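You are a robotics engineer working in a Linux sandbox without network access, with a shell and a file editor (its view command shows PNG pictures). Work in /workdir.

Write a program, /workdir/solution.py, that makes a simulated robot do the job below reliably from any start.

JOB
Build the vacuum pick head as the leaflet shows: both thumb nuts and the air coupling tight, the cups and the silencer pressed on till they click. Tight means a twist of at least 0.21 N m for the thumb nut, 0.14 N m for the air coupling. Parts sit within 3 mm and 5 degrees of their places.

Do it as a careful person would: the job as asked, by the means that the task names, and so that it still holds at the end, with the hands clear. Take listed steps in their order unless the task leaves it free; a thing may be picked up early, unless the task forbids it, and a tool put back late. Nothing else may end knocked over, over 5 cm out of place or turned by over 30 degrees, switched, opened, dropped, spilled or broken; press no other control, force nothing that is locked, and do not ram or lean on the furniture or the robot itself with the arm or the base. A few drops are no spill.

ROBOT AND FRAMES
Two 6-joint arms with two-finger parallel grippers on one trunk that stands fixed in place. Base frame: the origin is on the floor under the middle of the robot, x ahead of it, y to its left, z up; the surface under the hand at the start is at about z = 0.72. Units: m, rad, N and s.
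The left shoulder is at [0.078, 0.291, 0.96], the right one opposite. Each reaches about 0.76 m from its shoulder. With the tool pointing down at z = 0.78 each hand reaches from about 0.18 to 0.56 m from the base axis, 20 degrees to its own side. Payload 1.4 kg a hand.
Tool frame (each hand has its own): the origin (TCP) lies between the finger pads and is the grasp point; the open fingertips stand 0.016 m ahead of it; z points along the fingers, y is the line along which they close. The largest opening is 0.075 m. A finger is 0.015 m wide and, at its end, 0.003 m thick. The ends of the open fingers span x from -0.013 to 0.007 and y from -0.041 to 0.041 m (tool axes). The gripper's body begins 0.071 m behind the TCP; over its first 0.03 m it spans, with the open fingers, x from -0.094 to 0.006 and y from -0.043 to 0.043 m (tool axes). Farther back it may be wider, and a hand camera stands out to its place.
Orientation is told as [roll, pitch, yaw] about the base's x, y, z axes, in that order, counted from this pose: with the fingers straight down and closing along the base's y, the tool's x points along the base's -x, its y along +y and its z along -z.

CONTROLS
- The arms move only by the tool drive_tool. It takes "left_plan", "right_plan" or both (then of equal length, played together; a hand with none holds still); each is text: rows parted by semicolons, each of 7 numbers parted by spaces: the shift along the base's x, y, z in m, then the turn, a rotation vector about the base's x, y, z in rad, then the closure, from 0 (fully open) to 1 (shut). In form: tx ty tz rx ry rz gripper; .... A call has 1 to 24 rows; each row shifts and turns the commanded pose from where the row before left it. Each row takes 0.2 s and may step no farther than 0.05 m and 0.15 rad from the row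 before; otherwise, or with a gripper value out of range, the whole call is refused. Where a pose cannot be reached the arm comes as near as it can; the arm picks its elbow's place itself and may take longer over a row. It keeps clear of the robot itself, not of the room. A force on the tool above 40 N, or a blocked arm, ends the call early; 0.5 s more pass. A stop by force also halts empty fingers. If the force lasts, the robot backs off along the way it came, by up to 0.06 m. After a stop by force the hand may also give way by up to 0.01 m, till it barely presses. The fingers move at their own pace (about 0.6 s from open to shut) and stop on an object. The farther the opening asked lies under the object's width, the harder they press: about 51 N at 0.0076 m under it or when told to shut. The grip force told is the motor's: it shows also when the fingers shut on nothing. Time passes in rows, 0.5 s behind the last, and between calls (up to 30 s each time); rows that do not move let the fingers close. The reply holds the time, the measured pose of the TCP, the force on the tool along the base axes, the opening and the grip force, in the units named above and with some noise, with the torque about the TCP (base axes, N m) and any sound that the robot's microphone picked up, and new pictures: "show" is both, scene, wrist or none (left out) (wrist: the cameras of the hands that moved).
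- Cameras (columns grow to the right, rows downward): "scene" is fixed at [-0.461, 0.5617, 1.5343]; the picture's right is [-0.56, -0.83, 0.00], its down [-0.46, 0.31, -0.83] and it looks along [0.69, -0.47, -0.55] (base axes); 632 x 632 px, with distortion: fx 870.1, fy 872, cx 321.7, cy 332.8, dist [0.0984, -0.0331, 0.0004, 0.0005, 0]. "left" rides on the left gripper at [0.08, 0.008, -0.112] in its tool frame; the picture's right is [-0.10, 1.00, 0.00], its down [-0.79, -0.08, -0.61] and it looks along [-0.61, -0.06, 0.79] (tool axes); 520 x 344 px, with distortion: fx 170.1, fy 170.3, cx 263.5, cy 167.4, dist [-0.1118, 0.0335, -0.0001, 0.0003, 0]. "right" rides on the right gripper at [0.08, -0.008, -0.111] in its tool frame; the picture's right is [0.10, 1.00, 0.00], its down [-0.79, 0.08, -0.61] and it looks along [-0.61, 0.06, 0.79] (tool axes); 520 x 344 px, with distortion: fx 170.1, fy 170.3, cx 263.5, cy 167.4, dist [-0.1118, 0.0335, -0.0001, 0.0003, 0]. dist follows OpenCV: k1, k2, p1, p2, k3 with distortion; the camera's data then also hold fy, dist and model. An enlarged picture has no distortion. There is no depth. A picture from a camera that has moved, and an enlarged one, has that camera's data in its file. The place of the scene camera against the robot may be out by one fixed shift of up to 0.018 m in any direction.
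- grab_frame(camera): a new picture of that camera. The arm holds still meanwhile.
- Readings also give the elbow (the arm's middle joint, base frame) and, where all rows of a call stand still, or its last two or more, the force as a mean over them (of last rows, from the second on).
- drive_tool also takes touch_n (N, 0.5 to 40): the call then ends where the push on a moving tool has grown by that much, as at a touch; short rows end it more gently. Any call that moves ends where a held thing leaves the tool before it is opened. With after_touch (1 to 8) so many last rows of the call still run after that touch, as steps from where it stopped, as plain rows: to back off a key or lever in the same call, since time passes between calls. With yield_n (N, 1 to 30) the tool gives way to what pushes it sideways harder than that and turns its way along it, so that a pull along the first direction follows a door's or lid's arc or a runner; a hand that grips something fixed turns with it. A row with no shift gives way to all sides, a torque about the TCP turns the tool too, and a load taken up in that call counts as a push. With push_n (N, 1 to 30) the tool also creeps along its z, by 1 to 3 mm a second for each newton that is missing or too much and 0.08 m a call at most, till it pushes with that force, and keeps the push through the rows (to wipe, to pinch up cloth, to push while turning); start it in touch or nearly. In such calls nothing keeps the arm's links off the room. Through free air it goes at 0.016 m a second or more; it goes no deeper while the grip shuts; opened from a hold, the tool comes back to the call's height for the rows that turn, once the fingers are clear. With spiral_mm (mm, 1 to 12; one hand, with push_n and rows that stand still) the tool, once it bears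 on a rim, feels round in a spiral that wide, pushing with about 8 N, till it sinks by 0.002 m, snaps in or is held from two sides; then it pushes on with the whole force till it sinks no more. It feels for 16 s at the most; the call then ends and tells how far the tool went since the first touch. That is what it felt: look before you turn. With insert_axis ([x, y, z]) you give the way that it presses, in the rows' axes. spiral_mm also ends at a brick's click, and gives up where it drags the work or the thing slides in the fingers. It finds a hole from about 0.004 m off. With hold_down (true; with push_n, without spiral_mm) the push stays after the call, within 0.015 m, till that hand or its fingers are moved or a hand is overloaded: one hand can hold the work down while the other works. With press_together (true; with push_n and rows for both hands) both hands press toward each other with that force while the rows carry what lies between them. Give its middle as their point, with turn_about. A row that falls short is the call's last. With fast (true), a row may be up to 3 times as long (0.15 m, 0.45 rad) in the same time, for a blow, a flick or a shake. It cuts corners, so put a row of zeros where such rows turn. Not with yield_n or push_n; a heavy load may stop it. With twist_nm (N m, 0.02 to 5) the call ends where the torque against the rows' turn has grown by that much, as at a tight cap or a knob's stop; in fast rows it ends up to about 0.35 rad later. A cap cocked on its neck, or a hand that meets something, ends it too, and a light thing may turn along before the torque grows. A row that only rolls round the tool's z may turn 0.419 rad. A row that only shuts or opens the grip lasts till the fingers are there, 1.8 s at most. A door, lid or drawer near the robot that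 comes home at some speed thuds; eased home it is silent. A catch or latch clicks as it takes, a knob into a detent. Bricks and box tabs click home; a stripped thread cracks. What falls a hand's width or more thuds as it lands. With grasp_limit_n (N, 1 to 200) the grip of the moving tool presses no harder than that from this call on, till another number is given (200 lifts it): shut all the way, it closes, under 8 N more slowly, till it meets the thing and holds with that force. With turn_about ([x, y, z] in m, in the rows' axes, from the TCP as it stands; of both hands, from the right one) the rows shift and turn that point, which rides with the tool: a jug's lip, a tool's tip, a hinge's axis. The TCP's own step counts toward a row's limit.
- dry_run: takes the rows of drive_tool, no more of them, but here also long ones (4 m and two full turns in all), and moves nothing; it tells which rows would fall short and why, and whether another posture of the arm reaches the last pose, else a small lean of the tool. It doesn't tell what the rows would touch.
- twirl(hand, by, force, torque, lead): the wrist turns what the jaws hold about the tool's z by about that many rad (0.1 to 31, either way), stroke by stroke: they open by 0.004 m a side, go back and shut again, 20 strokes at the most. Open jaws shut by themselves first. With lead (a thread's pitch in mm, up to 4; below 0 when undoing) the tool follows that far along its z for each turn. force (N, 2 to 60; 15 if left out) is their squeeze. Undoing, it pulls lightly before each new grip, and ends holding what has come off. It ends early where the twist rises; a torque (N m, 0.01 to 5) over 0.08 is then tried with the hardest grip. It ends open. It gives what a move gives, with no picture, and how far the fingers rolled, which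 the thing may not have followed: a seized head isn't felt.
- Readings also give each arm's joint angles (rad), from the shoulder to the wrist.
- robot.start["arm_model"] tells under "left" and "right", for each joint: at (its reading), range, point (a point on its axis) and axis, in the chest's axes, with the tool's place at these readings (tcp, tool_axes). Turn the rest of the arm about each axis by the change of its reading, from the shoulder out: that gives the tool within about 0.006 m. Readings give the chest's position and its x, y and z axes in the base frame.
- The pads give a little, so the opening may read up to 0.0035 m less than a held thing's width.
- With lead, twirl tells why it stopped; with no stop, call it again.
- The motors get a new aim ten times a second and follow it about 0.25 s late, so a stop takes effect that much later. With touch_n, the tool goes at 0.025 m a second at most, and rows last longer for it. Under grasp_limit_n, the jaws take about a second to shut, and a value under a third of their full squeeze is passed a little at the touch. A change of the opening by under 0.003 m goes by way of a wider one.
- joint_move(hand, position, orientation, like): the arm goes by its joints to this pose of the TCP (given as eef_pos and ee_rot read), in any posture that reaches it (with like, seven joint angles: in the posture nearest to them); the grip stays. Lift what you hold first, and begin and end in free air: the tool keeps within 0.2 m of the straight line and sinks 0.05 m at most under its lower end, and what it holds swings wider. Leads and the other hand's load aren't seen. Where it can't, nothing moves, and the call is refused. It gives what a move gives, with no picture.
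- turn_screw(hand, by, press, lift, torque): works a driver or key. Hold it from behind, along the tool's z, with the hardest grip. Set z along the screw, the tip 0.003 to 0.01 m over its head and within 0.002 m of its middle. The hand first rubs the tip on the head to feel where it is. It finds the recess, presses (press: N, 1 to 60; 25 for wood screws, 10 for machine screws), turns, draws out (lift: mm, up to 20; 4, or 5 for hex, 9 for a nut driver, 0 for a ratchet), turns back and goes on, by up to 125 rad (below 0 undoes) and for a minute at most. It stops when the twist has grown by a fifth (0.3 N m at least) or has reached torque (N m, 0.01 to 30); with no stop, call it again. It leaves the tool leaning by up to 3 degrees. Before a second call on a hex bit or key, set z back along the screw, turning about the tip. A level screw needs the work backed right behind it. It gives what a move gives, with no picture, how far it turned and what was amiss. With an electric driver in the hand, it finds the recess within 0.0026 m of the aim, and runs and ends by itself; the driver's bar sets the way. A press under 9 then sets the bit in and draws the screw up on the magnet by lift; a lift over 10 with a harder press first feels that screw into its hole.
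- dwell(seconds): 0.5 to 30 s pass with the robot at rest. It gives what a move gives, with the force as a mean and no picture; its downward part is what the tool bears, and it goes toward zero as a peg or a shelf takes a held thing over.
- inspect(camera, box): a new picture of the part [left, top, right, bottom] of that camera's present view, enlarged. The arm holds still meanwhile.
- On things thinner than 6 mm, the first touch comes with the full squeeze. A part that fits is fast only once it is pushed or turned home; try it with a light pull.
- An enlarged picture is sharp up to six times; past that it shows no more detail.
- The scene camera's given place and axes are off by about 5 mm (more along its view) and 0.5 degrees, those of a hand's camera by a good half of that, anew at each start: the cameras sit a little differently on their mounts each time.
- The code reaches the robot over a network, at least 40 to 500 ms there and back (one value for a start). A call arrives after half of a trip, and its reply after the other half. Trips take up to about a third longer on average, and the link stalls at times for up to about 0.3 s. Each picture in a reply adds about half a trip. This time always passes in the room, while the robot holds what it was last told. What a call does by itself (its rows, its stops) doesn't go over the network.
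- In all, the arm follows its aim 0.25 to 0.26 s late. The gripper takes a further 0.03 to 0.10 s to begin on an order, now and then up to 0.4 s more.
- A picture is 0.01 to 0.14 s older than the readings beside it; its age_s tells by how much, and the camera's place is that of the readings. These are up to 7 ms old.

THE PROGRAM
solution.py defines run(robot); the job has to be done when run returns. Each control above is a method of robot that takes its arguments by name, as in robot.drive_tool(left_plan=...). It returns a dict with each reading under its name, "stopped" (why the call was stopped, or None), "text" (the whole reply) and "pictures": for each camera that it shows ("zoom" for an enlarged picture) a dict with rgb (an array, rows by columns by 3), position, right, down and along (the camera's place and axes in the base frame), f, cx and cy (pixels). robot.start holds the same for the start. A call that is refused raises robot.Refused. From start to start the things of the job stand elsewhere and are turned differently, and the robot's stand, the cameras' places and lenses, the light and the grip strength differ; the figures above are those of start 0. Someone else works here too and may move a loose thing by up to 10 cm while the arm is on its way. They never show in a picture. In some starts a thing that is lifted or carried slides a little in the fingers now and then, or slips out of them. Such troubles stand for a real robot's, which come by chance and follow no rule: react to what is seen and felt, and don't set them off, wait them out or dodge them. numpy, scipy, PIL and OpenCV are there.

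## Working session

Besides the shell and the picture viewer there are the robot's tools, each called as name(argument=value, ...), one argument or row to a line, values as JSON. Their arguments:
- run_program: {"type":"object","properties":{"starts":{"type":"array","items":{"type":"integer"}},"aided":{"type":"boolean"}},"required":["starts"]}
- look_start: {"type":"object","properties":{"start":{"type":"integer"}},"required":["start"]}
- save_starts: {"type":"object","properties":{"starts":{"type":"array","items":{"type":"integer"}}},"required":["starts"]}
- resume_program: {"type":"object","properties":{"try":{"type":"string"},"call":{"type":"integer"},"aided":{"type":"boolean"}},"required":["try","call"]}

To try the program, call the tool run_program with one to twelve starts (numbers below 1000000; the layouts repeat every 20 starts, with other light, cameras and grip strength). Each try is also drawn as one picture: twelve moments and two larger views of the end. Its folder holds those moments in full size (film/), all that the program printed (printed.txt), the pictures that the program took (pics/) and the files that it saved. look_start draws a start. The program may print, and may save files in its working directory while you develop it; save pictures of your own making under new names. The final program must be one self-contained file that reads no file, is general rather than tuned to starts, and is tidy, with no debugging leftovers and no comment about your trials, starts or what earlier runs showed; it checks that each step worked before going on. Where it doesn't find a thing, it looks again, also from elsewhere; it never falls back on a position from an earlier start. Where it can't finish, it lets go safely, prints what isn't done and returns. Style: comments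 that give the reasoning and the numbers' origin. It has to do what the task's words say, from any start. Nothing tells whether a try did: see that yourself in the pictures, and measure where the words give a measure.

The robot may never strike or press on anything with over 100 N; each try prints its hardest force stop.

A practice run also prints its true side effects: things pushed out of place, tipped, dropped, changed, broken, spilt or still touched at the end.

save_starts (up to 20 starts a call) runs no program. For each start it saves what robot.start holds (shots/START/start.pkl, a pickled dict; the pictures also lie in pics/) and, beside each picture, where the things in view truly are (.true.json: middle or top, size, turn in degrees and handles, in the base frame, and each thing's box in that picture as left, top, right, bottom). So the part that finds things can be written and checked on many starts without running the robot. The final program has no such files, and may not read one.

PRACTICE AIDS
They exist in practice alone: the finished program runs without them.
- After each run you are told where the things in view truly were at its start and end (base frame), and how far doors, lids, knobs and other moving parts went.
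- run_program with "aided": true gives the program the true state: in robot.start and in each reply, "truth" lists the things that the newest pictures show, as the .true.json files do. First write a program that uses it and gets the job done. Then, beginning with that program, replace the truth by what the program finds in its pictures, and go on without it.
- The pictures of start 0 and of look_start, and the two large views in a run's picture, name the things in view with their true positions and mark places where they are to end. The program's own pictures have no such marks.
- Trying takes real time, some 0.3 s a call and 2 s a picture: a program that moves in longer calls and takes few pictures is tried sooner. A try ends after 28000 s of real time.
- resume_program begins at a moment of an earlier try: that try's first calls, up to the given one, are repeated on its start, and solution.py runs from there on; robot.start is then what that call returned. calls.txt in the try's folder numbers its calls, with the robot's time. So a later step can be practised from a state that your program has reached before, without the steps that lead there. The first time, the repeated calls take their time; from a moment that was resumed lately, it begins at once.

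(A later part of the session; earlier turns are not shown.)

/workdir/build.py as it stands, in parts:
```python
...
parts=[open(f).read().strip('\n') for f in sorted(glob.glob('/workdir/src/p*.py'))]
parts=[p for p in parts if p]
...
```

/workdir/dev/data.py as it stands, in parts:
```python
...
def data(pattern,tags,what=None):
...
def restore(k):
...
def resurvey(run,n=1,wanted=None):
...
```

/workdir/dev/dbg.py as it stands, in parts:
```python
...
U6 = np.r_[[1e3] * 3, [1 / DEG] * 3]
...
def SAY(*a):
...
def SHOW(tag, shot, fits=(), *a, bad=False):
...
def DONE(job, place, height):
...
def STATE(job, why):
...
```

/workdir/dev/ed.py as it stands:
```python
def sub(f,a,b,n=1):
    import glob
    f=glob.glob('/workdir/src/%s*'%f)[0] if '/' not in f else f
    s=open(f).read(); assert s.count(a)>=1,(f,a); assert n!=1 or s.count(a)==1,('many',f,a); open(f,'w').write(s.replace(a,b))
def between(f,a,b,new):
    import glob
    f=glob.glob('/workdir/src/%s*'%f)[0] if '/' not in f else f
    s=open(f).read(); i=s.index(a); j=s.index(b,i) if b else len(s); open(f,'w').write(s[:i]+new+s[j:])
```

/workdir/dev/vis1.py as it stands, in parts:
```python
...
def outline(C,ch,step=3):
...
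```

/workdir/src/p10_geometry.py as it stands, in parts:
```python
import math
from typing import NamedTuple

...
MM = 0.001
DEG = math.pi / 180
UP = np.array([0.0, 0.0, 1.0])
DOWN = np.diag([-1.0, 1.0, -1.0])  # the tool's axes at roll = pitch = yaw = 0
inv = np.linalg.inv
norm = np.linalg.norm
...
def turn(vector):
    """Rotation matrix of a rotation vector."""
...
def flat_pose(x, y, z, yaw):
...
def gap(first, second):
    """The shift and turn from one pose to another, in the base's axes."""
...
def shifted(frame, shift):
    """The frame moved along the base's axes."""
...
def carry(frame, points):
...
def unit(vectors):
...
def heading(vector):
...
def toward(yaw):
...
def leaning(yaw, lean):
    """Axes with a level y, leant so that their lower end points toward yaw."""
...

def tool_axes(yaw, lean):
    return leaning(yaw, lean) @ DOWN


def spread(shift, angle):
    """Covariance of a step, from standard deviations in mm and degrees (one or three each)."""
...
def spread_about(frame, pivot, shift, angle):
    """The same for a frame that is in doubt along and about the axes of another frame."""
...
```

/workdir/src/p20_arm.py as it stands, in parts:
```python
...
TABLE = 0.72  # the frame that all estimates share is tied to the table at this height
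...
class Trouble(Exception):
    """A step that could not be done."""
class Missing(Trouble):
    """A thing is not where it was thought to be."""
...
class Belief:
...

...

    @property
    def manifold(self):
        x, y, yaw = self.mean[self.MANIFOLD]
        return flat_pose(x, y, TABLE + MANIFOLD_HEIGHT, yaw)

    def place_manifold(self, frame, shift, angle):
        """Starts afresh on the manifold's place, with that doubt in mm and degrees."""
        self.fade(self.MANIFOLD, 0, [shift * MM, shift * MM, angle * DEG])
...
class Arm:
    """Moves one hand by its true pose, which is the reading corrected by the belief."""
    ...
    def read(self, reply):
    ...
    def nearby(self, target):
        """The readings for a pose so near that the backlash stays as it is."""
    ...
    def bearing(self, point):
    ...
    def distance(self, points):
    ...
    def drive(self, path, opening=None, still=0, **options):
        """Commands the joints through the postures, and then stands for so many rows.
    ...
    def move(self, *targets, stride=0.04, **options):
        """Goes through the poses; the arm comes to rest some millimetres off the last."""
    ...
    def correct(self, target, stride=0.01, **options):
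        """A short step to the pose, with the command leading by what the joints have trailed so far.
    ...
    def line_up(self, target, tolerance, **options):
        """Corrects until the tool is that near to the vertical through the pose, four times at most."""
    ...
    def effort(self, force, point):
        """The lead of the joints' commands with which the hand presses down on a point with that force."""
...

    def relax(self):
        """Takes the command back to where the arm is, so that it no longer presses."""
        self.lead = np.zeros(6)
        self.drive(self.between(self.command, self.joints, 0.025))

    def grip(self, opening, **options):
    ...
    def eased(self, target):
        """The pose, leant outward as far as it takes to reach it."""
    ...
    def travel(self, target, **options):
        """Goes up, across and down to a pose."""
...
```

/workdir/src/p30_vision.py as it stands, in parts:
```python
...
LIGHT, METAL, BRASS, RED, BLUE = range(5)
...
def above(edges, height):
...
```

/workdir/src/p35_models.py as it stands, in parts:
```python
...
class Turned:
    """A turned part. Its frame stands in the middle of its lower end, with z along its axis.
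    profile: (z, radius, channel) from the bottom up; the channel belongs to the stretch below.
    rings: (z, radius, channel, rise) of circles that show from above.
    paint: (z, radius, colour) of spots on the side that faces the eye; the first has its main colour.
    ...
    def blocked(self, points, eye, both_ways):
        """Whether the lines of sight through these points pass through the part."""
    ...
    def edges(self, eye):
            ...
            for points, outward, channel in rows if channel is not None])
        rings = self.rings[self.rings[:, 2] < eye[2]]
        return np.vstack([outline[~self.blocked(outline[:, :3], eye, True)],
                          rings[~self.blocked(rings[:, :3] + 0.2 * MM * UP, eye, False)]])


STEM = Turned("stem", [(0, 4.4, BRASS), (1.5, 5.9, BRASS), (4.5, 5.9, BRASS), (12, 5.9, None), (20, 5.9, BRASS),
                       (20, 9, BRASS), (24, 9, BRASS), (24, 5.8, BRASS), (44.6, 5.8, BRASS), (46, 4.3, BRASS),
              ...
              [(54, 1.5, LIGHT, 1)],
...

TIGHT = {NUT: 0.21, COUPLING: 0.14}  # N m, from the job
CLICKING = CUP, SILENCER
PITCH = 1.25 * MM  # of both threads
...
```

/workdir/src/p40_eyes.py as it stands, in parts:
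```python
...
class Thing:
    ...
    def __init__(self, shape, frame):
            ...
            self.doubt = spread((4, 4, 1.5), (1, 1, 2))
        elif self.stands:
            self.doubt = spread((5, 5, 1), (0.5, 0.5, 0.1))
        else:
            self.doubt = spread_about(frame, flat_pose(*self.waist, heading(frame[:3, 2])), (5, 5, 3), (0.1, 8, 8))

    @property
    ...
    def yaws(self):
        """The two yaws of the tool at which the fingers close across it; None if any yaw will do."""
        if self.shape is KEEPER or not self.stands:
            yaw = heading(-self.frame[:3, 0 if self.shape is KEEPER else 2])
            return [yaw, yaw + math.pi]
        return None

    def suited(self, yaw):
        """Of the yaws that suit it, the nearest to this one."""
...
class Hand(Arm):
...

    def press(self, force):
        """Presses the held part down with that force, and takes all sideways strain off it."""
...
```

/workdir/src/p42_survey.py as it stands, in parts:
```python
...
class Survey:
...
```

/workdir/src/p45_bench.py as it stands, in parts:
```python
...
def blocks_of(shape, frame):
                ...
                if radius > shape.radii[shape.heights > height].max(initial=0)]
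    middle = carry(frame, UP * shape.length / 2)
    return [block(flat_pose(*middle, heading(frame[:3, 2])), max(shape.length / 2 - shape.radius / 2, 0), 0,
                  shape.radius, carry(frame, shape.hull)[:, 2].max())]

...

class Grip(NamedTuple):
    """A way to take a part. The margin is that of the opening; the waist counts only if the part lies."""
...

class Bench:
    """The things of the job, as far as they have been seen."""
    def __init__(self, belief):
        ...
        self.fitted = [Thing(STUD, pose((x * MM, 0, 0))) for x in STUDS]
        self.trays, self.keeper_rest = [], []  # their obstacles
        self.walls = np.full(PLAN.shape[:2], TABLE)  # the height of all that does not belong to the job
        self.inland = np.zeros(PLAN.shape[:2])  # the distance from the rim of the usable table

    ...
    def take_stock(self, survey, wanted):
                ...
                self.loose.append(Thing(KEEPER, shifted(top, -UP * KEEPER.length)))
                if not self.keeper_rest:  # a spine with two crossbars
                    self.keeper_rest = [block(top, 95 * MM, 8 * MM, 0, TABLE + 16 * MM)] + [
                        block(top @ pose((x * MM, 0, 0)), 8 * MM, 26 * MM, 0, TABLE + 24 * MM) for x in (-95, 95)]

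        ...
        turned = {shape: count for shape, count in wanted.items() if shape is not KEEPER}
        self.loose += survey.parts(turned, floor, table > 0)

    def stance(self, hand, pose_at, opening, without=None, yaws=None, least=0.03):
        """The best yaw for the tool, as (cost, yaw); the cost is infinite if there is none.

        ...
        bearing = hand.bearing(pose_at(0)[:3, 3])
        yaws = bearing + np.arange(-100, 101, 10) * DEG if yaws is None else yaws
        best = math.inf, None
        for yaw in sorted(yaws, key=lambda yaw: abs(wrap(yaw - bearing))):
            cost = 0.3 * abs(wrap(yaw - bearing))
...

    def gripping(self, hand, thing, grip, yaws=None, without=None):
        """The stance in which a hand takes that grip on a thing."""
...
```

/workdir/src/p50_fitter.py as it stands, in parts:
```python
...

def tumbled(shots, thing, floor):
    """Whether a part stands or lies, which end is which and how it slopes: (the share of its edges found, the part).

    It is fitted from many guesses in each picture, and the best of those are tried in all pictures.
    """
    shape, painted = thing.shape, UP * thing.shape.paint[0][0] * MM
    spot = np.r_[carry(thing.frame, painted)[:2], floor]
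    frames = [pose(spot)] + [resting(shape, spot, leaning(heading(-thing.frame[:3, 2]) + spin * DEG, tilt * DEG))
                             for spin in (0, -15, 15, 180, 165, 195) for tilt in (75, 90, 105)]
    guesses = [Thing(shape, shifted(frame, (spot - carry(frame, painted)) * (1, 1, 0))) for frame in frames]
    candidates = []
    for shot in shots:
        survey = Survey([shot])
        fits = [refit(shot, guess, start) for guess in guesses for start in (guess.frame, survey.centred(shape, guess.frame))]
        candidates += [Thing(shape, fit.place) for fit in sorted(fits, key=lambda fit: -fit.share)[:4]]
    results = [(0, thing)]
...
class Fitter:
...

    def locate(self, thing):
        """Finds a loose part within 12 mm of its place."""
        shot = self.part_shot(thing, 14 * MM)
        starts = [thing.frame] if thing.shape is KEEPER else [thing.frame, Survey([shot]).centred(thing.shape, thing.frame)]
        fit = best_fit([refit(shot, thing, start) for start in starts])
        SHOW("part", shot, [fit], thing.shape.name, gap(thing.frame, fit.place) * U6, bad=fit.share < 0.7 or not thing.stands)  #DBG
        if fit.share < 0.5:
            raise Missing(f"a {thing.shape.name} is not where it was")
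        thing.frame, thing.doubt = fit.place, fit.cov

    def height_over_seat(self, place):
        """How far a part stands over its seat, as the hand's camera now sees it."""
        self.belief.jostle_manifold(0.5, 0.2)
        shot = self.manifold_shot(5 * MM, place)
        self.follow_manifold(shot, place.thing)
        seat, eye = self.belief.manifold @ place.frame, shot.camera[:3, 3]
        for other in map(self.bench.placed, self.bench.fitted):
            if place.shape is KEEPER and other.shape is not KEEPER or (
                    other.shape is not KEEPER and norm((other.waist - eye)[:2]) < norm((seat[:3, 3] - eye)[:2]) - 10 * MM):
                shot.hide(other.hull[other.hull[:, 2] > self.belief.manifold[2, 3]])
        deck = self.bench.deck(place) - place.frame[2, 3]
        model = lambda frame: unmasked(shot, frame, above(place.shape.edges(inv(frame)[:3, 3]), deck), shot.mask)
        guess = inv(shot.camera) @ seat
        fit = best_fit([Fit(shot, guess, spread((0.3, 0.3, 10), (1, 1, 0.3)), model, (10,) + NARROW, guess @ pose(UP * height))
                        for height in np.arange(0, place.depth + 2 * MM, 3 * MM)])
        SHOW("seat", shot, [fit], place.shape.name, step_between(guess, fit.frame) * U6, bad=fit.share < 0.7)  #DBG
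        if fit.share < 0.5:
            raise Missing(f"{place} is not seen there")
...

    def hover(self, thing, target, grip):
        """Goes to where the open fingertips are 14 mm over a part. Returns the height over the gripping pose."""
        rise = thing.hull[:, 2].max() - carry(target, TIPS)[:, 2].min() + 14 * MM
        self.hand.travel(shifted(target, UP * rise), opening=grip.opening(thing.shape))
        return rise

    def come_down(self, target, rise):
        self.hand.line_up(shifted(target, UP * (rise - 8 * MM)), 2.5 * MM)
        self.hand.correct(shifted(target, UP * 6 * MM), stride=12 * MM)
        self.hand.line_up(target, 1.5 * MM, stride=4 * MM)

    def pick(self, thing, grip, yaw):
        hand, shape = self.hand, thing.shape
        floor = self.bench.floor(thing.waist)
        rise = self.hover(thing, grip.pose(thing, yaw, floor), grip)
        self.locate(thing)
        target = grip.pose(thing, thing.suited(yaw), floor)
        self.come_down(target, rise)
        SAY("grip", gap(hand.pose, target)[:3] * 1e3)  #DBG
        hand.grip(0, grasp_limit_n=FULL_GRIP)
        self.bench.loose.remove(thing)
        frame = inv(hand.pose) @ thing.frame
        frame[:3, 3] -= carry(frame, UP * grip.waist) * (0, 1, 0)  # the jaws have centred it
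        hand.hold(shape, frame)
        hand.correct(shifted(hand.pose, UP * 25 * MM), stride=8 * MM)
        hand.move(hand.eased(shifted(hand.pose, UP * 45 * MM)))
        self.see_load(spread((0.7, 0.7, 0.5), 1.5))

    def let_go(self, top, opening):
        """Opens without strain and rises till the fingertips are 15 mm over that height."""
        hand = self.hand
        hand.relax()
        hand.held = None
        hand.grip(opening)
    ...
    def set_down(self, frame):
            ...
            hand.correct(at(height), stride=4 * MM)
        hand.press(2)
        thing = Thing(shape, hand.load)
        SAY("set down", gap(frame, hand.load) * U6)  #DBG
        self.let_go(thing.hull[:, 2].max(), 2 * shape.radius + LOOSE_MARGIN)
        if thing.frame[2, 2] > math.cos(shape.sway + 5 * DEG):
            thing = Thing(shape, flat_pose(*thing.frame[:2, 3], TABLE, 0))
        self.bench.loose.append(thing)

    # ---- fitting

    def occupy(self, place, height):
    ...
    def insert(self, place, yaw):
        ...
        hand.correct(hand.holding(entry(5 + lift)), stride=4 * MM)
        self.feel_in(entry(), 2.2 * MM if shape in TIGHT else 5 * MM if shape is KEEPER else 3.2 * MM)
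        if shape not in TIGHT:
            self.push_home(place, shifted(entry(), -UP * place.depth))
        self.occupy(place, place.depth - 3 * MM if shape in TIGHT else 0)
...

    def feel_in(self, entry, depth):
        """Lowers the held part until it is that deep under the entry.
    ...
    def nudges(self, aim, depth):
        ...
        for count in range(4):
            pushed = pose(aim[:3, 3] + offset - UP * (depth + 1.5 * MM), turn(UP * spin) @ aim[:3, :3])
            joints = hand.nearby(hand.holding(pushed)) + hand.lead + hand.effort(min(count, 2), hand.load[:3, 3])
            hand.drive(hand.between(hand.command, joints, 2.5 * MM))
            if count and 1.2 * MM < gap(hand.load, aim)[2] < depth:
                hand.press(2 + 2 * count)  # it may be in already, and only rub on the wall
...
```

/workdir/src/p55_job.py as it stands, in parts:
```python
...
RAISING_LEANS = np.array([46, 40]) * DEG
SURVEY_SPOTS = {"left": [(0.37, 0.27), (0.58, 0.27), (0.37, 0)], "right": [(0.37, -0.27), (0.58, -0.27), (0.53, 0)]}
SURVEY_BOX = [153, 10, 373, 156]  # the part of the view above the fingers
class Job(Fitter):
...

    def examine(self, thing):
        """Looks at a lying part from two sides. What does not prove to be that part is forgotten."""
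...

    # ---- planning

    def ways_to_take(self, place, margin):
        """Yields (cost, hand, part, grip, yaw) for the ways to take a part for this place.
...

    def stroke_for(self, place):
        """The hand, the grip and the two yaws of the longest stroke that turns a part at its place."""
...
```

```bash
cd /workdir && cp -r src dev/src_v34 && cat > /tmp/e.py <<'E'
exec(open('/workdir/dev/ed.py').read())
# --- things: lying, upended
sub('p40','''        elif self.stands:
            self.doubt = spread((5, 5, 1), (0.5, 0.5, 0.1))
        else:
            self.doubt = spread_about(frame, flat_pose(*self.waist, heading(frame[:3, 2])), (5, 5, 3), (0.1, 8, 8))
''','''        elif self.lies:
            self.doubt = spread_about(frame, flat_pose(*self.waist, heading(frame[:3, 2])), (5, 5, 3), (0.1, 8, 8))
        else:
            self.doubt = spread((5, 5, 1), (0.5, 0.5, 0.1))
        self.examined = False
''')
sub('p40','''    @property
    def waist(self):''','''    @property
    def lies(self):
        """Whether it stands neither on its foot nor on its head."""
        return abs(self.frame[2, 2]) <= 0.9

    @property
    def waist(self):''')
sub('p40','''        """The two yaws of the tool at which the fingers close across it; None if any yaw will do."""
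        if self.shape is KEEPER or not self.stands:
            yaw = heading(-self.frame[:3, 0 if self.shape is KEEPER else 2])
            return [yaw, yaw + math.pi]
        return None
''','''        """The two yaws of the tool at which the fingers close across it; none if any yaw will do."""
        yaw = heading(-self.frame[:3, 0 if self.shape is KEEPER else 2])
        return [yaw, yaw + math.pi] if self.shape is KEEPER or self.lies else []
''')
sub('p40','''    def suited(self, yaw):''','''    def upended(self):
        """Its frame if its ends changed places."""
        return self.frame @ pose(UP * self.shape.length, DOWN)

    def suited(self, yaw):''')
sub('p35','''        rings = self.rings[self.rings[:, 2] < eye[2]]
        return np.vstack([outline[~self.blocked(outline[:, :3], eye, True)],
                          rings[~self.blocked(rings[:, :3] + 0.2 * MM * UP, eye, False)]])
''','''        return np.vstack([outline[~self.blocked(outline[:, :3], eye, True)],
                          self.rings[~self.blocked(self.rings[:, :3], eye, False)]])
''')
sub('p35','rings: (z, radius, channel, rise) of circles that show from above.','rings: (z, radius, channel, rise) of circles on its faces.')
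sub('p35','''
TIGHT = {''','''# On its head the coupling hides most of its blue under its hexagon, so it is looked for as another shape.
UPENDED_COUPLING = Turned("coupling", [(0, 9, None), (18, 9, None), (18, 12.8, None), (32, 12.8, None), (32, 6, None), (40, 6, None)],
                          [], [(32, 9, METAL), (32, -9, METAL), (39, 3, METAL), (2, 9, BLUE)],
                          grip_radius=13, grip_span=(18, 32), waists=(25,))

TIGHT = {''')
sub('p45','''        self.loose += survey.parts(turned, floor, table > 0)
''','''        self.loose += survey.parts(turned, floor, table > 0)
        if wanted[COUPLING] > sum(thing.shape is COUPLING for thing in self.loose):
            self.loose += [Thing(COUPLING, thing.upended()) for thing in survey.parts({UPENDED_COUPLING: 1}, floor, table > 0)]
''')
sub('p45','''    middle = carry(frame, UP * shape.length / 2)
    return [block(flat_pose(*middle, heading(frame[:3, 2])), max(shape.length / 2 - shape.radius / 2, 0), 0,
                  shape.radius, carry(frame, shape.hull)[:, 2].max())]''','''    middle, length = carry(frame, UP * shape.length / 2), (shape.length - shape.radius) / 2 * norm(frame[:2, 2])
    return [block(flat_pose(*middle, heading(frame[:3, 2])), length, 0, shape.radius, carry(frame, shape.hull)[:, 2].max())]''')
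between('p45','class Grip(','class Bench','''def upward(tool):
    """The steepest way up on which the fingers keep their distance from what lies between them."""
    return unit(UP - tool[:3, 1] * tool[2, 1])


class Grip(NamedTuple):
    """A way to take a part. The margin is that of the opening.

    The waist counts only for a part that does not stand, and the roll is about a lying part's axis.
    """

    lean: float
    margin: float = LOOSE_MARGIN
    waist: float = 0.0
    roll: float = 0.0

    def opening(self, shape):
        return 2 * shape.grip_radius + self.margin

    def pose(self, thing, yaw, floor=TABLE):
        """The tool's pose, with the fingertips as low as the part or its floor allow."""
        axes = turn(toward(yaw) * self.roll) @ tool_axes(yaw, self.lean)
        dip = -((TIPS - PAD) @ axes[2]).min() + abs(axes[2, 1]) * (self.opening(thing.shape) / 2 + 3 * MM)
        if thing.shape is KEEPER:
            # The farther the arm has to lean, the nearer to its own end it takes the plate.
            spot = thing.frame[:3, 3] + UP * (1 * MM + dip) - toward(yaw) * 2 * MM * self.lean / DEG
        elif thing.stands:
            # The middle of a short span is kept midway between the edges of the leaning pads.
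            low, high = thing.shape.grip_span
            spot = carry(thing.frame, UP * (low + dip))
            spot -= toward(yaw) * math.tan(self.lean) * max(0, dip - (high - low) / 2)
        else:
            # The pads must reach 2 mm past its axis.
            spot, most = carry(thing.frame, UP * self.waist), -((TIPS - PAD) @ tool_axes(0, self.lean)[2]).min() - 2 * MM
            spot += upward(pose(axes=axes)) * np.clip((floor + 1.5 * MM + dip - spot[2]) / math.cos(self.roll), 0, most)
        return pose(spot - axes @ PAD, axes)


''')
sub('p45','''        yaws = bearing + np.arange(-100, 101, 10) * DEG if yaws is None else yaws
        best = math.inf, None
        for yaw in sorted(yaws, key''','''        best = math.inf, None
        for yaw in sorted(yaws or bearing + np.arange(-100, 101, 10) * DEG, key''')
sub('p45','without=None, yaws=None, least','without=None, yaws=(), least')
sub('p45','grip, yaws=None, without=None','grip, yaws=(), without=None')
sub('p20','''    def relax(self):
        """Takes the command back to where the arm is, so that it no longer presses."""
        self.lead = np.zeros(6)
        self.drive(self.between(self.command, self.joints, 0.025))
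''','''    def relax(self, force=0):
        """Takes the command back to where the arm is, so that it presses down with only that force."""
        self.lead = np.zeros(6)
        self.drive(self.between(self.command, self.joints + self.effort(force, self.pose[:3, 3]), 0.025))
''')
# --- fitter
between('p50','def tumbled(','    candidates = []','''def tumbled(shots, thing, floor):
    """Whether a part stands or lies, which end is which and how it slopes: (the share of its edges found, the part).

    It is fitted from many guesses in each picture, and the best of those are tried in all pictures.
    """
    shape, painted = thing.shape, UP * thing.shape.paint[0][0] * MM
    spot = np.r_[carry(thing.frame, painted)[:2], floor]
    stances = [(0, 0), (0, 180)] + [(yaw, tilt) for yaw in range(0, 360, 20) for tilt in (75, 90, 105)]
    frames = [resting(shape, spot, leaning(yaw * DEG, tilt * DEG)) for yaw, tilt in stances]
    guesses = [Thing(shape, shifted(frame, (spot - carry(frame, painted)) * (1, 1, 0))) for frame in frames]
''')
between('p50','    def locate(','    def height_over_seat','''    def locate(self, thing):
        """Finds a loose part within 12 mm of its place. False if it had to be examined, which may change the plan."""
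        shot = self.part_shot(thing, 14 * MM)
        fit = sought(shot, thing)
        SHOW("part", shot, [fit], thing.shape.name, gap(thing.frame, fit.place) * U6, bad=fit.share < 0.7 or not thing.stands)  #DBG
        if thing.shape is not KEEPER and not thing.examined:
            SAY("   upended", sought(shot, Thing(thing.shape, thing.upended())).share)  #DBG
            if fit.share < max(0.65, sought(shot, Thing(thing.shape, thing.upended())).share):
                self.examine(thing)
                return False
        if fit.share < 0.5:
            raise Missing(f"a {thing.shape.name} is not where it was")
        thing.frame, thing.doubt = fit.place, fit.cov
        return True

    def examine(self, thing):
        """Looks at a loose part from two sides. What does not prove to be that part is forgotten."""
        self.bench.loose.remove(thing)
        self.use(self.nearer_hand(thing.waist))
        shots = [self.part_shot(thing, 28 * MM) for swing in (-45, 45) if self.hand.face(thing.waist, swing, 30, 0.2)]
        share, found = tumbled(shots, thing, self.bench.floor(thing.waist))
        for shot in shots: SHOW("lying", shot, [refit(shot, found)], thing.shape.name, share, found.waist, found.frame[:3, 2], bad=True)  #DBG
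        if share > 0.55:
            found.examined = True
            self.bench.loose.append(found)

''')
sub('p50','''def tumbled(''','''def sought(shot, thing):
    """The better of the fits that begin at a loose part's place, and where its colours agree best."""
    starts = [thing.frame] if thing.shape is KEEPER else [thing.frame, Survey([shot]).centred(thing.shape, thing.frame)]
    return best_fit([refit(shot, thing, start) for start in starts])


def tumbled(''')
sub('p50','''        survey = Survey([shot])
        fits = [refit(shot, guess, start) for guess in guesses for start in (guess.frame, survey.centred(shape, guess.frame))]
''','''        fits = [sought(shot, guess) for guess in guesses]
''')
sub('p50','Survey([shot]).centred','shot.survey.centred') if 0 else None
between('p55','    def examine(','    # ---- planning','')
between('p50','    def hover(','    def let_go(','''    def hover(self, thing, target, grip):
        """Goes to where the open fingertips are 14 mm over a part. Returns the way back from the gripping pose."""
        rise = thing.hull[:, 2].max() - carry(target, TIPS)[:, 2].min() + 14 * MM
        rise = rise / math.cos(grip.roll) + math.tan(abs(grip.roll)) * grip.opening(thing.shape) / 2
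        self.hand.travel(shifted(target, upward(target) * rise), opening=grip.opening(thing.shape))
        return rise

    def come_down(self, target, rise):
        self.hand.line_up(shifted(target, upward(target) * (rise - 8 * MM)), 2.5 * MM)
        self.hand.correct(shifted(target, upward(target) * 6 * MM), stride=12 * MM)
        self.hand.line_up(target, 1.5 * MM, stride=4 * MM)

    def pick(self, thing, grip, yaw):
        """Takes a part, unless it proves to lie otherwise than was thought."""
        hand, shape = self.hand, thing.shape
        floor = self.bench.floor(thing.waist)
        rise = self.hover(thing, grip.pose(thing, yaw, floor), grip)
        if not self.locate(thing):
            return
        target = grip.pose(thing, thing.suited(yaw), floor)
        self.come_down(target, rise)
        SAY("grip", gap(hand.pose, target)[:3] * 1e3)  #DBG
        hand.grip(0, grasp_limit_n=FULL_GRIP)
        self.bench.loose.remove(thing)
        frame = inv(hand.pose) @ thing.frame
        frame[:3, 3] -= carry(frame, UP * grip.waist) * (0, 1, 0)  # the jaws have centred it
        hand.hold(shape, frame)
        hand.correct(shifted(hand.pose, UP * 25 * MM), stride=8 * MM)
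        hand.move(hand.eased(shifted(hand.pose, UP * 45 * MM)))
        self.see_load(spread((0.7, 0.7, 0.5), 1.5))

''')
sub('p50','''        """Opens without strain and rises till the fingertips are 15 mm over that height."""
        hand = self.hand
        hand.relax()
''','''        """Opens without sideways strain and rises till the fingertips are 15 mm over that height."""
        hand = self.hand
        hand.relax(1)  # a slack arm may float up by 2 mm, and take the part along
''')
between('p50','''        hand.press(2)
        thing = Thing(shape, hand.load)''','    # ---- fitting','''        hand.press(2)
        thing = Thing(shape, hand.load)
        SAY("set down", gap(frame, hand.load) * U6)  #DBG
        self.let_go(thing.hull[:, 2].max(), 2 * shape.radius + LOOSE_MARGIN)
        # It comes to rest on its foot, its side or its head, whichever is nearest.
        tilt = round(tilt_of(thing.frame) / (90 * DEG)) * 90 * DEG
        spot = np.r_[thing.hull.mean(axis=0)[:2], carry(frame, shape.hull)[:, 2].min()]
        self.bench.loose.append(Thing(shape, resting(shape, spot, leaning(heading(thing.frame[:3, 1]) - 90 * DEG, tilt))))

''')
sub('p10','''def tool_axes(''','''def tilt_of(axes):
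    """The lean of such axes."""
    return math.atan2(axes[2, 0], axes[2, 2])


def tool_axes(''')
sub('p50','''        self.feel_in(entry(), 2.2 * MM if shape in TIGHT else 5 * MM if shape is KEEPER else 3.2 * MM)
        if shape not in TIGHT:
            self.push_home''','''        if shape in TIGHT:
            self.feel_in(self.feel_rim(entry()), 1.9 * MM)
        else:
            self.feel_in(entry(), (5 if shape is KEEPER else 3.2) * MM)
            self.push_home''')
sub('p50','''    def feel_in(''','''    def feel_rim(self, entry):
        """The entry at the height at which the held part stands on the rim, 5 mm beside its hole.

        A thread lets a part in by only 3.4 mm, and the pictures tell the rim's height to no better than 1.3 mm.
        """
        hand, beside_hole = self.hand, entry @ pose((0, 5 * MM, 0))
        for height in (3, -3):
            hand.correct(hand.holding(shifted(beside_hole, UP * height * MM)), stride=2.5 * MM)
        hand.lead = np.zeros(6)
        hand.press(3)
        SAY("rim", gap(entry, hand.load) * U6)  #DBG
        return shifted(entry, UP * gap(entry, hand.load)[2])

    def feel_in(''')
sub('p50','''        for height in (3, -3):
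            hand.correct(hand.holding(shifted(beside_hole, UP * height * MM)), stride=2.5 * MM)
        hand.lead = np.zeros(6)
        hand.press(3)
''','''        hand.correct(hand.holding(shifted(beside_hole, UP * 3 * MM)))
        hand.sink(shifted(beside_hole, -UP * 3.5 * MM))
        hand.press(3)
''')
sub('p50','''            pushed = pose(aim[:3, 3] + offset - UP * (depth + 1.5 * MM), turn(UP * spin) @ aim[:3, :3])
            joints = hand.nearby(hand.holding(pushed)) + hand.lead + hand.effort(min(count, 2), hand.load[:3, 3])
            hand.drive(hand.between(hand.command, joints, 2.5 * MM))
''','''            hand.sink(pose(aim[:3, 3] + offset - UP * (depth + 1.5 * MM), turn(UP * spin) @ aim[:3, :3]), min(count, 2))
''')
sub('p40','''    def press(self, force):''','''    def sink(self, frame, force=0):
        """Slowly takes the held part toward a frame that it may not get to, and adds that force downward."""
        joints = self.nearby(self.holding(frame)) + self.lead + self.effort(force, self.load[:3, 3])
        self.drive(self.between(self.command, joints, 2.5 * MM))

    def press(self, force):''')
# --- planning
between('p55','    def ways_to_take(','    def stroke_for(','''    def ways_to_take(self, place, margin, rolls):
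        """Yields (cost, hand, part, grip, yaw) for the ways to take a part for this place.

        Best is a grip that also suits the place. Otherwise the part will be set down and taken anew,
        which costs 10 each time.
        """
        shape, seat = place.shape, self.seat(place)
        things = [thing for thing in self.bench.loose if thing.shape is shape]
        on_manifold = [thing for thing in things if self.bench.floor(thing.waist) > TABLE + 30 * MM]
        things = on_manifold or things  # those are in the way
        for hand, lean, end in itertools.product(self.hands, LEANS, seat.yaws() or [None]):
            # The long plate is not swung round on its way.
            yaws = lambda thing: [thing.suited(end)] if shape is KEEPER else []
            putting = self.bench.gripping(hand, seat, Grip(lean, CLOSE_MARGIN), yaws(seat))[0]
            for thing in things:
                for waist, roll in itertools.product(shape.waists if thing.lies else [shape.waist], rolls if thing.lies else [0]):
                    grip = Grip(lean, margin, waist, roll)
                    cost, yaw = self.bench.gripping(hand, thing, grip, yaws(thing))
                    cost += 2 * (lean + abs(roll)) + 2 * hand.distance(thing.waist) + 0.5 * (waist != shape.waist)
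                    yield cost + (min(putting, 10) if thing.stands else 20 if thing.lies else 30), hand, thing, grip, yaw
        for hand, lean, thing in itertools.product(self.hands, RAISING_LEANS, things):
            if not thing.stands:
                grip = Grip(lean, margin, shape.waist)
                cost, yaw = self.bench.gripping(hand, thing, grip, thing.yaws()[:1])
                yield cost - 2 * lean + (12 if thing.lies else 22), hand, thing, grip, yaw

    def take(self, place):
        """Picks up a part for this place; with less margin, or rolled aside, only if nothing else will do."""
        for margin, rolls in ((LOOSE_MARGIN, [0]), (CLOSE_MARGIN, ROLLS)):
            cost, hand, *way = min(self.ways_to_take(place, margin, rolls), key=lambda way: way[0], default=(math.inf, None))
            if cost < math.inf:
                SAY("plan", str(place), hand.side, cost, way[0].waist, way[0].frame[:3, 2], way[2] / DEG, "lean", way[1].lean / DEG, way[1].margin * 1e3, way[1].waist * 1e3, "roll", way[1].roll / DEG)  #DBG
                self.use(hand)
                return self.pick(*way)
        raise Missing(f"no {place.shape.name} is found within reach")

    def fetch(self, place):
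        """Gets a part into a hand that can bring it to the place. Returns the tool's yaw for that."""
        for _ in range(8):
            if not self.hand.held:
                self.take(place)
            if self.hand.held:
                hand, seat = self.hand, self.seat(place)
                yaws = seat.yaws() and [seat.suited(heading(hand.load[:3, 0]))]
                _, yaw = self.bench.stance(hand, lambda yaw: hand.holding(flat_pose(*seat.frame[:3, 3], yaw)),
                                           2 * place.shape.grip_radius + CLOSE_MARGIN, yaws=yaws, least=-0.02)
                if yaw is not None:
                    return yaw
                self.lay_aside(self.nearer_hand(seat.waist))
        raise Trouble(f"no grip suits {place}")

    def lay_aside(self, taker):
        """Sets the held part down for that hand to take, as nearly upright as the grip allows."""
        hand, shape = self.hand, self.hand.held.shape
        for frame in self.rests(taker):
            opening = 2 * shape.radius + LOOSE_MARGIN
            if self.bench.stance(hand, lambda _: hand.holding(frame), opening, yaws=[heading(frame[:3, 1]) - 90 * DEG])[0] < 3:
                return self.set_down(frame)
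        raise Trouble(f"there is no place to set the {shape.name} down")

    def rests(self, taker):
        """Yields frames at which the held part could be let go, the best first."""
        hand, shape = self.hand, self.hand.held.shape
        if shape is KEEPER:
            home = self.bench.keeper_home
            yield flat_pose(*home.frame[:3, 3], home.suited(heading(hand.load[:3, 0])))
            return
        spots = self.bench.free_spots(shape.radius + 20 * MM)
        spots = spots[np.minimum(hand.distance(spots), taker.distance(spots)) > 0.24]
        spots = spots[np.argsort(np.maximum(hand.distance(spots), taker.distance(spots)))][:60]
        held_at = tilt_of(DOWN @ hand.held.frame[:3, :3])  # its tilt under an upright tool
        for tilt in np.r_[np.unique([0, shape.sway / 2, shape.sway]), np.array([90, 100, 180]) * DEG] * np.sign(held_at):
            if abs(tilt - held_at) > 55 * DEG:
                continue  # leant that far, the hand is sure to meet the table
            lying = 60 * DEG < abs(tilt) < 120 * DEG
            for swing, spot in itertools.product(sorted(np.arange(-160, 181, 20) * DEG, key=abs), spots[::1 + lying]):
                yaw = hand.bearing(spot) + swing + math.pi * (lying and tilt < 0)  # a lying part's foot goes ahead
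                thing = Thing(shape, resting(shape, spot, leaning(yaw, tilt)))
                raising = lambda: self.bench.gripping(hand, thing, Grip(RAISING_LEANS[0], waist=shape.waist), thing.yaws()[:1])[0]
                # Turned far it cannot be raised, but it is out of the hand and can be turned farther.
                if abs(tilt) < 60 * DEG or abs(swing) > 90 * DEG or raising() < 1.5:
                    yield hand.clear_of_table(thing.frame)

''')
sub('p55','''SURVEY_SPOTS =''','''ROLLS = np.array([0, -10, 10, -20, 20, -28, 28]) * DEG
SURVEY_SPOTS =''')
sub('p10','import math\n','import itertools\nimport math\n')
sub('p45','''        self.trays, self.keeper_rest = [], []  # their obstacles
''','''        self.trays, self.keeper_rest = [], []  # their obstacles
        self.keeper_home = None  # the keeper as it first lay there
''')
sub('p45','''                if not self.keeper_rest:  # a spine with two crossbars
''','''                if not self.keeper_rest:  # a spine with two crossbars
                    self.keeper_home = Thing(KEEPER, self.loose[-1].frame)
''')
E
python3 /tmp/e.py && python3 build.py && cat > /tmp/t.py <<'E'
exec(open('/workdir/dev/data.py').read())
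import time
def plan(J,place):
    t=time.time()
    for margin, rolls in ((LOOSE_MARGIN, [0]), (CLOSE_MARGIN, ROLLS)):
        W=sorted(J.ways_to_take(place, margin, rolls),key=lambda w:w[0])[:3]
        for c,h,th,g,y in W:
            if c<99: print('  ',round(c,2),h.side,th.waist.round(3),round(y/DEG),'lean',round(g.lean/DEG),g.margin,round(g.waist,3),'roll',round(g.roll/DEG))
        print(' time',round(time.time()-t,1))
for s in (39,28):
    J=restore(data('034_start%d'%s,('state',))[0]); J.bench.fitted+=[Thing(STEM,p.frame) for p in J.steps[0]]; J.bench.loose=[t for t in J.bench.loose if t.shape is not STEM]; print(s); plan(J,J.steps[1][0])
D=data('034_start33',('state',)); J=restore(D[2]); print(33); plan(J,J.steps[4][0])
D=data('034_start26',('state',)); J=restore(D[1]); print(26); plan(J,J.steps[0][5])
for n in (2,3,4):
    J=resurvey('034_start24',n); print([(t.shape.name,t.waist.round(3),t.frame[:3,2].round(2)) for t in J.bench.loose])
E
python3 /tmp/t.py
```

```text
2201 lines
39
   2.16 left [0.35 0.11 0.74] -98 lean 16 0.014 0.004 roll 0
   2.17 left [0.35 0.11 0.74] -98 lean 24 0.014 0.004 roll 0
   2.44 left [0.35 0.11 0.74] -98 lean 32 0.014 0.004 roll 0
 time 0.5
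   2.16 left [0.35 0.11 0.74] -98 lean 16 0.008 0.004 roll 0
   2.17 left [0.35 0.11 0.74] -98 lean 24 0.008 0.004 roll 0
   2.44 left [0.35 0.11 0.74] -98 lean 32 0.008 0.004 roll 0
 time 0.9
28
   1.82 left [0.32 0.03 0.74] -84 lean 16 0.014 0.004 roll 0
   1.85 right [0.32 0.03 0.74] 96 lean 16 0.014 0.004 roll 0
   2.08 left [0.32 0.03 0.74] -84 lean 24 0.014 0.004 roll 0
 time 0.5
   1.82 left [0.32 0.03 0.74] -84 lean 16 0.008 0.004 roll 0
   1.85 right [0.32 0.03 0.74] 96 lean 16 0.008 0.004 roll 0
   2.08 left [0.32 0.03 0.74] -84 lean 24 0.008 0.004 roll 0
 time 1.0
33
 time 0.8
   23.24 left [0.59 0.08 0.73] -102 lean 0 0.008 0.034 roll 20
   23.35 left [0.59 0.08 0.73] 78 lean 0 0.008 0.034 roll -20
   23.52 left [0.59 0.08 0.73] -102 lean 8 0.008 0.034 roll 20
 time 2.5
26
 time 0.7
   23.71 left [0.45 0.19 0.74] 18 lean 0 0.008 0.009 roll -28
   23.72 left [0.45 0.19 0.74] 18 lean 8 0.008 0.009 roll -28
   24.0 left [0.45 0.19 0.74] 18 lean 16 0.008 0.009 roll -28
 time 2.3
[('silencer', array([0.5 , 0.16, 0.77]), array([0., 0., 1.])), ('coupling', array([0.54, 0.14, 0.73]), array([ 0.,  0., -1.]))]
[('silencer', array([0.5 , 0.16, 0.77]), array([0., 0., 1.])), ('coupling', array([0.53, 0.14, 0.73]), array([ 0.,  0., -1.]))]
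[('silencer', array([0.5 , 0.16, 0.77]), array([0., 0., 1.])), ('coupling', array([0.53, 0.14, 0.73]), array([ 0.,  0., -1.]))]
```

```bash
cd /workdir && cat > dev/e24.py <<'E'
import random
_insert = Fitter.insert
def _dropping(self, place, yaw):
    R = _G.setdefault('R', random.Random(int(self.origin[0, 3] * 1e6)))
    hand = self.hand
    if R.random() < {'stem': .25, 'keeper': .4, 'nut': .8, 'cup': .4, 'coupling': .8, 'silencer': .8}[place.shape.name] and not hasattr(place, 'dropped'):
        place.dropped = True
        a, b = hand.pose, hand.holding(flat_pose(*self.seat(place).frame[:3, 3], yaw))
        u = R.uniform(0, 1.0)
        p = a[:3, 3] * (1 - u) + b[:3, 3] * u; p[2] = R.uniform(.84, .875)
        g = gap(a, b)[3:]
        t = pose(p, turn(g * u) @ a[:3, :3])
        if place.shape is not KEEPER: t = t @ pose(axes=turn((0, R.uniform(-.4, .4), 0)))
        hand.travel(hand.eased(t))
        SAY('DROP', place.shape.name, hand.pose[:3, 3])
        Arm.drive(hand, [], opening=.06, still=2)
        hand.grip(0)
    return _insert(self, place, yaw)
Fitter.insert = _dropping
def _fill(self, place):
    if not place.thing:
        self.insert(place, self.fetch(place))
    if place.shape in TIGHT:
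        self.hand.face(self.seat(place).waist, 0, 45, 0.2)
    height = self.height_over_seat(place)
    if height > (place.depth - 2 * MM if place.shape in TIGHT else 2.2 * MM):
        raise Trouble(f"{place} stands {height / MM:.0f} mm too high")
    place.thing.frame = place.frame @ pose(UP * max(height, 0) * (place.shape in TIGHT))
    place.done = True
    DONE(self, place, height)
Job.fill = _fill
_persist = Job.persist
def _p(self, action, place=None):
    for attempt in range(4):
        try:
            if attempt:
                self.recover(place)
            return action()
        except Trouble as trouble:
            print(f"Not yet: {trouble}.")
            SAY("TROUBLE", trouble, [(t['centre'], t['yaw'], t['tilt']) for t in _TRUTH[0] or [] if place and place.shape.name in t['name'] and t['tilt'] > 10]); STATE(self, trouble)
    print('GIVEN UP', place); SAY('GIVEN UP', place)
    if place is None or place.shape is KEEPER: raise Trouble('given up')
    self.back_off()
    if self.hand.held: self.lay_aside(self.hand)
Job.persist = _p
E
python3 build.py dev/e24.py
```

```text
2250 lines
```

run_program(
  starts=[39,28,35,36],
  aided=true,
)

```text
start 39: the program ran to its end; ended at 2196 s after 1497 calls; force stops 0; side effects: keeper nut on the floor; picture: runs/035_start39/film.png
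truly, at the start (base frame, m): vacuum manifold middle [0.522, 0.06, 0.749], turned -91.0 degrees; brass stem middle [0.445, 0.307, 0.759], turned -87.0 degrees; brass stem middle [0.447, 0.257, 0.759], turned -87.0 degrees; brass stem middle [0.494, 0.31, 0.759], turned -87.0 degrees; brass stem middle [0.463, 0.151, 0.729], turned -105.0 degrees; brass stem middle [0.544, 0.313, 0.759], turned -87.0 degrees; brass stem middle [0.547, 0.263, 0.759], turned -87.0 degrees; keeper plate middle [0.36, 0.109, 0.74], turned -98.0 degrees; suction cup middle [0.329, -0.213, 0.744], turned -114.0 degrees; suction cup middle [0.308, -0.259, 0.744], turned -114.0 degrees; suction cup middle [0.374, -0.233, 0.744], turned -114.0 degrees; suction cup middle [0.354, -0.279, 0.744], turned -114.0 degrees; suction cup middle [0.42, -0.253, 0.744], turned -114.0 degrees; suction cup middle [0.394, -0.285, 0.744], turned -153.0 degrees; thumb nut middle [0.466, -0.274, 0.739], turned -114.0 degrees; thumb nut middle [0.445, -0.319, 0.739], turned -114.0 degrees
truly, at the end (base frame, m): vacuum manifold middle [0.521, 0.061, 0.749], turned -90.0 degrees; brass stem middle [0.546, -0.02, 0.761], turned -121.0 degrees; brass stem middle [0.546, 0.012, 0.761], turned -111.0 degrees; brass stem middle [0.547, 0.045, 0.761], turned -116.0 degrees; brass stem middle [0.547, 0.141, 0.761], turned -142.0 degrees; brass stem middle [0.547, 0.077, 0.761], turned -104.0 degrees; brass stem middle [0.547, 0.108, 0.761], turned -103.0 degrees; keeper plate middle [0.546, 0.061, 0.762], turned -90.0 degrees; suction cup middle [0.547, 0.141, 0.792], turned -69.0 degrees; suction cup middle [0.546, 0.012, 0.792], turned -120.0 degrees; suction cup middle [0.547, 0.108, 0.792], turned -175.0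 degrees; suction cup middle [0.547, 0.077, 0.792], turned -79.0 degrees; suction cup middle [0.546, -0.02, 0.792], turned -60.0 degrees; suction cup middle [0.547, 0.045, 0.792], turned -99.0 degrees; thumb nut middle [0.548, 0.186, 0.781], turned -28.0 degrees; air coupling middle [0.495, 0.093, 0.771], turned 27.0 degrees
Not yet: the stem has slipped out of the left hand.
Not yet: the nut has slipped out of the left hand.
Not yet: the nut does not go in.
Not yet: no nut is found within reach.
Not yet: no nut is found within reach.
Not yet: no nut is found within reach.
Not yet: no nut is found within reach.
GIVEN UP the nut at +126 mm along the manifold
Not yet: the cup has slipped out of the right hand.
Not yet: the coupling has slipped out of the left hand.
Not yet: no coupling is found within reach.
Not yet: no silencer is found within reach.
Not yet: no silencer is found within reach.
Not yet: a silencer is not where it was.
Not yet: no silencer is found within reach.
GIVEN UP the silencer at +32 mm along the manifold
Not done: the nut at +126 mm along the manifold; the silencer at +32 mm along the manifold.

start 28: the program ran to its end; ended at 2281 s after 1365 calls; force stops 0; side effects: none; picture: runs/035_start28/film.png
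truly, at the start (base frame, m): vacuum manifold middle [0.47, 0.012, 0.749], turned -98.0 degrees; brass stem middle [0.345, 0.288, 0.759], turned -161.0 degrees; brass stem middle [0.381, 0.242, 0.759], turned -70.0 degrees; brass stem middle [0.398, 0.284, 0.759], turned -149.0 degrees; brass stem middle [0.428, 0.26, 0.759], turned -70.0 degrees; brass stem middle [0.457, 0.324, 0.759], turned -70.0 degrees; brass stem middle [0.475, 0.277, 0.759], turned -70.0 degrees; keeper plate middle [0.325, 0.029, 0.74], turned -84.0 degrees; suction cup middle [0.416, -0.241, 0.744], turned -91.0 degrees; suction cup middle [0.414, -0.291, 0.744], turned -91.0 degrees; suction cup middle [0.465, -0.242, 0.744], turned -91.0 degrees; suction cup middle [0.464, -0.292, 0.744], turned -91.0 degrees; suction cup middle [0.515, -0.243, 0.744], turned -91.0 degrees; suction cup middle [0.514, -0.293, 0.744], turned -91.0 degrees; thumb nut middle [0.565, -0.244, 0.739], turned -91.0 degrees; thumb nut middle [0.564, -0.294, 0.739], turned -91.0 degrees
truly, at the end (base frame, m): vacuum manifold middle [0.47, 0.011, 0.749], turned -98.0 degrees; brass stem middle [0.485, -0.071, 0.761], turned 157.0 degrees; brass stem middle [0.49, -0.039, 0.761], turned -100.0 degrees; brass stem middle [0.493, -0.008, 0.761], turned 177.0 degrees; brass stem middle [0.498, 0.024, 0.761], turned -98.0 degrees; brass stem middle [0.502, 0.055, 0.761], turned -23.0 degrees; brass stem middle [0.507, 0.087, 0.761], turned -88.0 degrees; keeper plate middle [0.496, 0.007, 0.762], turned -98.0 degrees; suction cup middle [0.507, 0.087, 0.792], turned -56.0 degrees; suction cup middle [0.541, 0.034, 0.732], turned -98.0 degrees; suction cup middle [0.498, 0.024, 0.792], turned -42.0 degrees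; suction cup middle [0.502, 0.055, 0.792], turned -52.0 degrees; suction cup middle [0.49, -0.039, 0.792], turned -147.0 degrees; suction cup middle [0.493, -0.008, 0.792], turned -37.0 degrees; thumb nut middle [0.513, 0.132, 0.781], turned -54.0 degrees; thumb nut middle [0.45, -0.056, 0.727], turned 58.0 degrees
Not yet: the stem has slipped out of the left hand.
Not yet: the nut has slipped out of the right hand.
Not yet: no nut is found within reach.
Not yet: no nut is found within reach.
Not yet: a nut is not where it was.
GIVEN UP the nut at +126 mm along the manifold
Not yet: the cup has slipped out of the right hand.
Not yet: a cup is not where it was.
Not yet: no cup is found within reach.
Not yet: a cup is not where it was.
Not yet: no cup is found within reach.
GIVEN UP the cup at +80 mm along the manifold
Not yet: the coupling has slipped out of the left hand.
Not yet: the left hand was stopped: stopped in row 1 (left hand): the held thing left the tool; the commanded pose is now the measured one.
Not yet: the coupling has slipped out of the right hand.
Not yet: no coupling is found within reach.
GIVEN UP the coupling at -32 mm along the manifold
Not yet: the silencer has slipped out of the left hand.
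Not done: the nut at +126 mm along the manifold; the cup at +80 mm along the manifold; the coupling at -32 mm along the manifold.

start 35: the program ran to its end; ended at 1500 s after 1084 calls; force stops 1, the hardest at 40 N; side effects: keeper nut is still touched; picture: runs/035_start35/film.png
truly, at the start (base frame, m): vacuum manifold middle [0.488, -0.062, 0.749], turned -94.0 degrees; brass stem middle [0.43, 0.246, 0.759], turned -105.0 degrees; brass stem middle [0.417, 0.198, 0.759], turned -105.0 degrees; brass stem middle [0.478, 0.233, 0.759], turned -105.0 degrees; brass stem middle [0.465, 0.185, 0.759], turned -105.0 degrees; brass stem middle [0.526, 0.22, 0.759], turned -105.0 degrees; brass stem middle [0.513, 0.171, 0.759], turned -105.0 degrees; keeper plate middle [0.363, -0.042, 0.74], turned -88.0 degrees; suction cup middle [0.389, -0.281, 0.744], turned -96.0 degrees; suction cup middle [0.384, -0.33, 0.744], turned -96.0 degrees; suction cup middle [0.439, -0.286, 0.744], turned -96.0 degrees; suction cup middle [0.434, -0.335, 0.744], turned -96.0 degrees; suction cup middle [0.489, -0.291, 0.744], turned -96.0 degrees; suction cup middle [0.483, -0.341, 0.744], turned -96.0 degrees; thumb nut middle [0.538, -0.296, 0.739], turned -96.0 degrees; thumb nut middle [0.533, -0.346, 0.739], turned -96.0 degrees
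truly, at the end (base frame, m): vacuum manifold middle [0.323, 0.179, 0.77], turned -103.0 degrees; brass stem middle [0.333, 0.126, 0.786], turned -147.0 degrees; brass stem middle [0.326, 0.095, 0.784], turned -147.0 degrees; brass stem middle [0.34, 0.158, 0.787], turned -147.0 degrees; brass stem middle [0.347, 0.188, 0.789], turned -116.0 degrees; brass stem middle [0.354, 0.22, 0.791], turned -146.0 degrees; brass stem middle [0.361, 0.251, 0.793], turned 151.0 degrees; keeper plate middle [0.343, 0.173, 0.789], turned -103.0 degrees; suction cup middle [0.389, -0.28, 0.744], turned -96.0 degrees; suction cup middle [0.384, -0.33, 0.744], turned -96.0 degrees; suction cup middle [0.438, -0.286, 0.744], turned -96.0 degrees; suction cup middle [0.433, -0.335, 0.744], turned -96.0 degrees; suction cup middle [0.488, -0.291, 0.744], turned -96.0 degrees; suction cup middle [0.483, -0.34, 0.744], turned -96.0 degrees; thumb nut middle [0.389, 0.236, 0.727], turned 153.0 degrees; thumb nut middle [0.367, 0.295, 0.815], turned 156.0 degrees
Not yet: the stem has slipped out of the left hand.
Not yet: the stem has slipped out of the left hand.
Not yet: no stem is found within reach.
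Not yet: the nut has slipped out of the left hand.
Not yet: the nut has slipped out of the right hand.
Not yet: the nut does not go in.
Not yet: the nut does not go in.
GIVEN UP the nut at -126 mm along the manifold
Stopped: the left hand was stopped: stopped in row 15 (left hand): the force on the tool passed its limit at 40 N (the readings are from after the stop); the commanded pose is now the measured one.
Stopped: the left hand was stopped: out of reach.
Not done: the nut at -126 mm along the manifold; the nut at +126 mm along the manifold; the cup at -80 mm along the manifold; the cup at -48 mm along the manifold; the cup at -16 mm along the manifold; the cup at +16 mm along the manifold; the cup at +48 mm along the manifold; the cup at +80 mm along the manifold; the coupling at -32 mm along the manifold; the silencer at +32 mm along the manifold.

start 36: the program ran to its end; ended at 2823 s after 1478 calls; force stops 0; side effects: none; picture: runs/035_start36/film.png
truly, at the start (base frame, m): vacuum manifold middle [0.466, 0.006, 0.749], turned -76.0 degrees; brass stem middle [0.372, 0.268, 0.759], turned -92.0 degrees; brass stem middle [0.37, 0.218, 0.759], turned -92.0 degrees; brass stem middle [0.422, 0.266, 0.759], turned -92.0 degrees; brass stem middle [0.42, 0.216, 0.759], turned -92.0 degrees; brass stem middle [0.472, 0.264, 0.759], turned -92.0 degrees; brass stem middle [0.47, 0.214, 0.759], turned -92.0 degrees; keeper plate middle [0.275, -0.032, 0.74], turned -101.0 degrees; suction cup middle [0.368, -0.271, 0.744], turned -77.0 degrees; suction cup middle [0.38, -0.319, 0.744], turned -77.0 degrees; suction cup middle [0.417, -0.259, 0.744], turned -77.0 degrees; suction cup middle [0.428, -0.308, 0.744], turned -77.0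 degrees; suction cup middle [0.466, -0.248, 0.744], turned -77.0 degrees; suction cup middle [0.477, -0.296, 0.744], turned -77.0 degrees; thumb nut middle [0.514, -0.236, 0.739], turned -77.0 degrees; thumb nut middle [0.526, -0.285, 0.739], turned -77.0 degrees
truly, at the end (base frame, m): vacuum manifold middle [0.468, 0.006, 0.749], turned -75.0 degrees; brass stem middle [0.514, -0.064, 0.761], turned -124.0 degrees; brass stem middle [0.506, -0.033, 0.761], turned -114.0 degrees; brass stem middle [0.497, -0.003, 0.761], turned -121.0 degrees; brass stem middle [0.489, 0.029, 0.761], turned -102.0 degrees; brass stem middle [0.472, 0.09, 0.761], turned 17.0 degrees; brass stem middle [0.48, 0.059, 0.761], turned -65.0 degrees; keeper plate middle [0.494, 0.014, 0.762], turned -75.0 degrees; suction cup middle [0.472, 0.09, 0.792], turned -38.0 degrees; suction cup middle [0.48, 0.059, 0.792], turned -2.0 degrees; suction cup middle [0.514, -0.064, 0.792], turned 124.0 degrees; suction cup middle [0.489, 0.029, 0.792], turned -18.0 degrees; suction cup middle [0.497, -0.003, 0.792], turned -59.0 degrees; suction cup middle [0.506, -0.033, 0.792], turned -109.0 degrees; thumb nut middle [0.476, -0.02, 0.764], turned -49.0 degrees; thumb nut middle [0.459, 0.134, 0.781], turned -31.0 degrees
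Not yet: the stem has slipped out of the left hand.
Not yet: the stem has slipped out of the left hand.
Not yet: the nut has slipped out of the right hand.
Not yet: a nut is not where it was.
Not yet: no nut is found within reach.
Not yet: no nut is found within reach.
Not yet: a nut is not where it was.
GIVEN UP the nut at +126 mm along the manifold
Not yet: the cup has slipped out of the right hand.
Not yet: the cup has slipped out of the right hand.
Not yet: the coupling has slipped out of the left hand.
Not yet: the silencer has slipped out of the left hand.
Not yet: no silencer is found within reach.
Not yet: no silencer is found within reach.
Not yet: a silencer is not where it was.
GIVEN UP the silencer at +32 mm along the manifold
Not done: the nut at +126 mm along the manifold; the silencer at +32 mm along the manifold.
```

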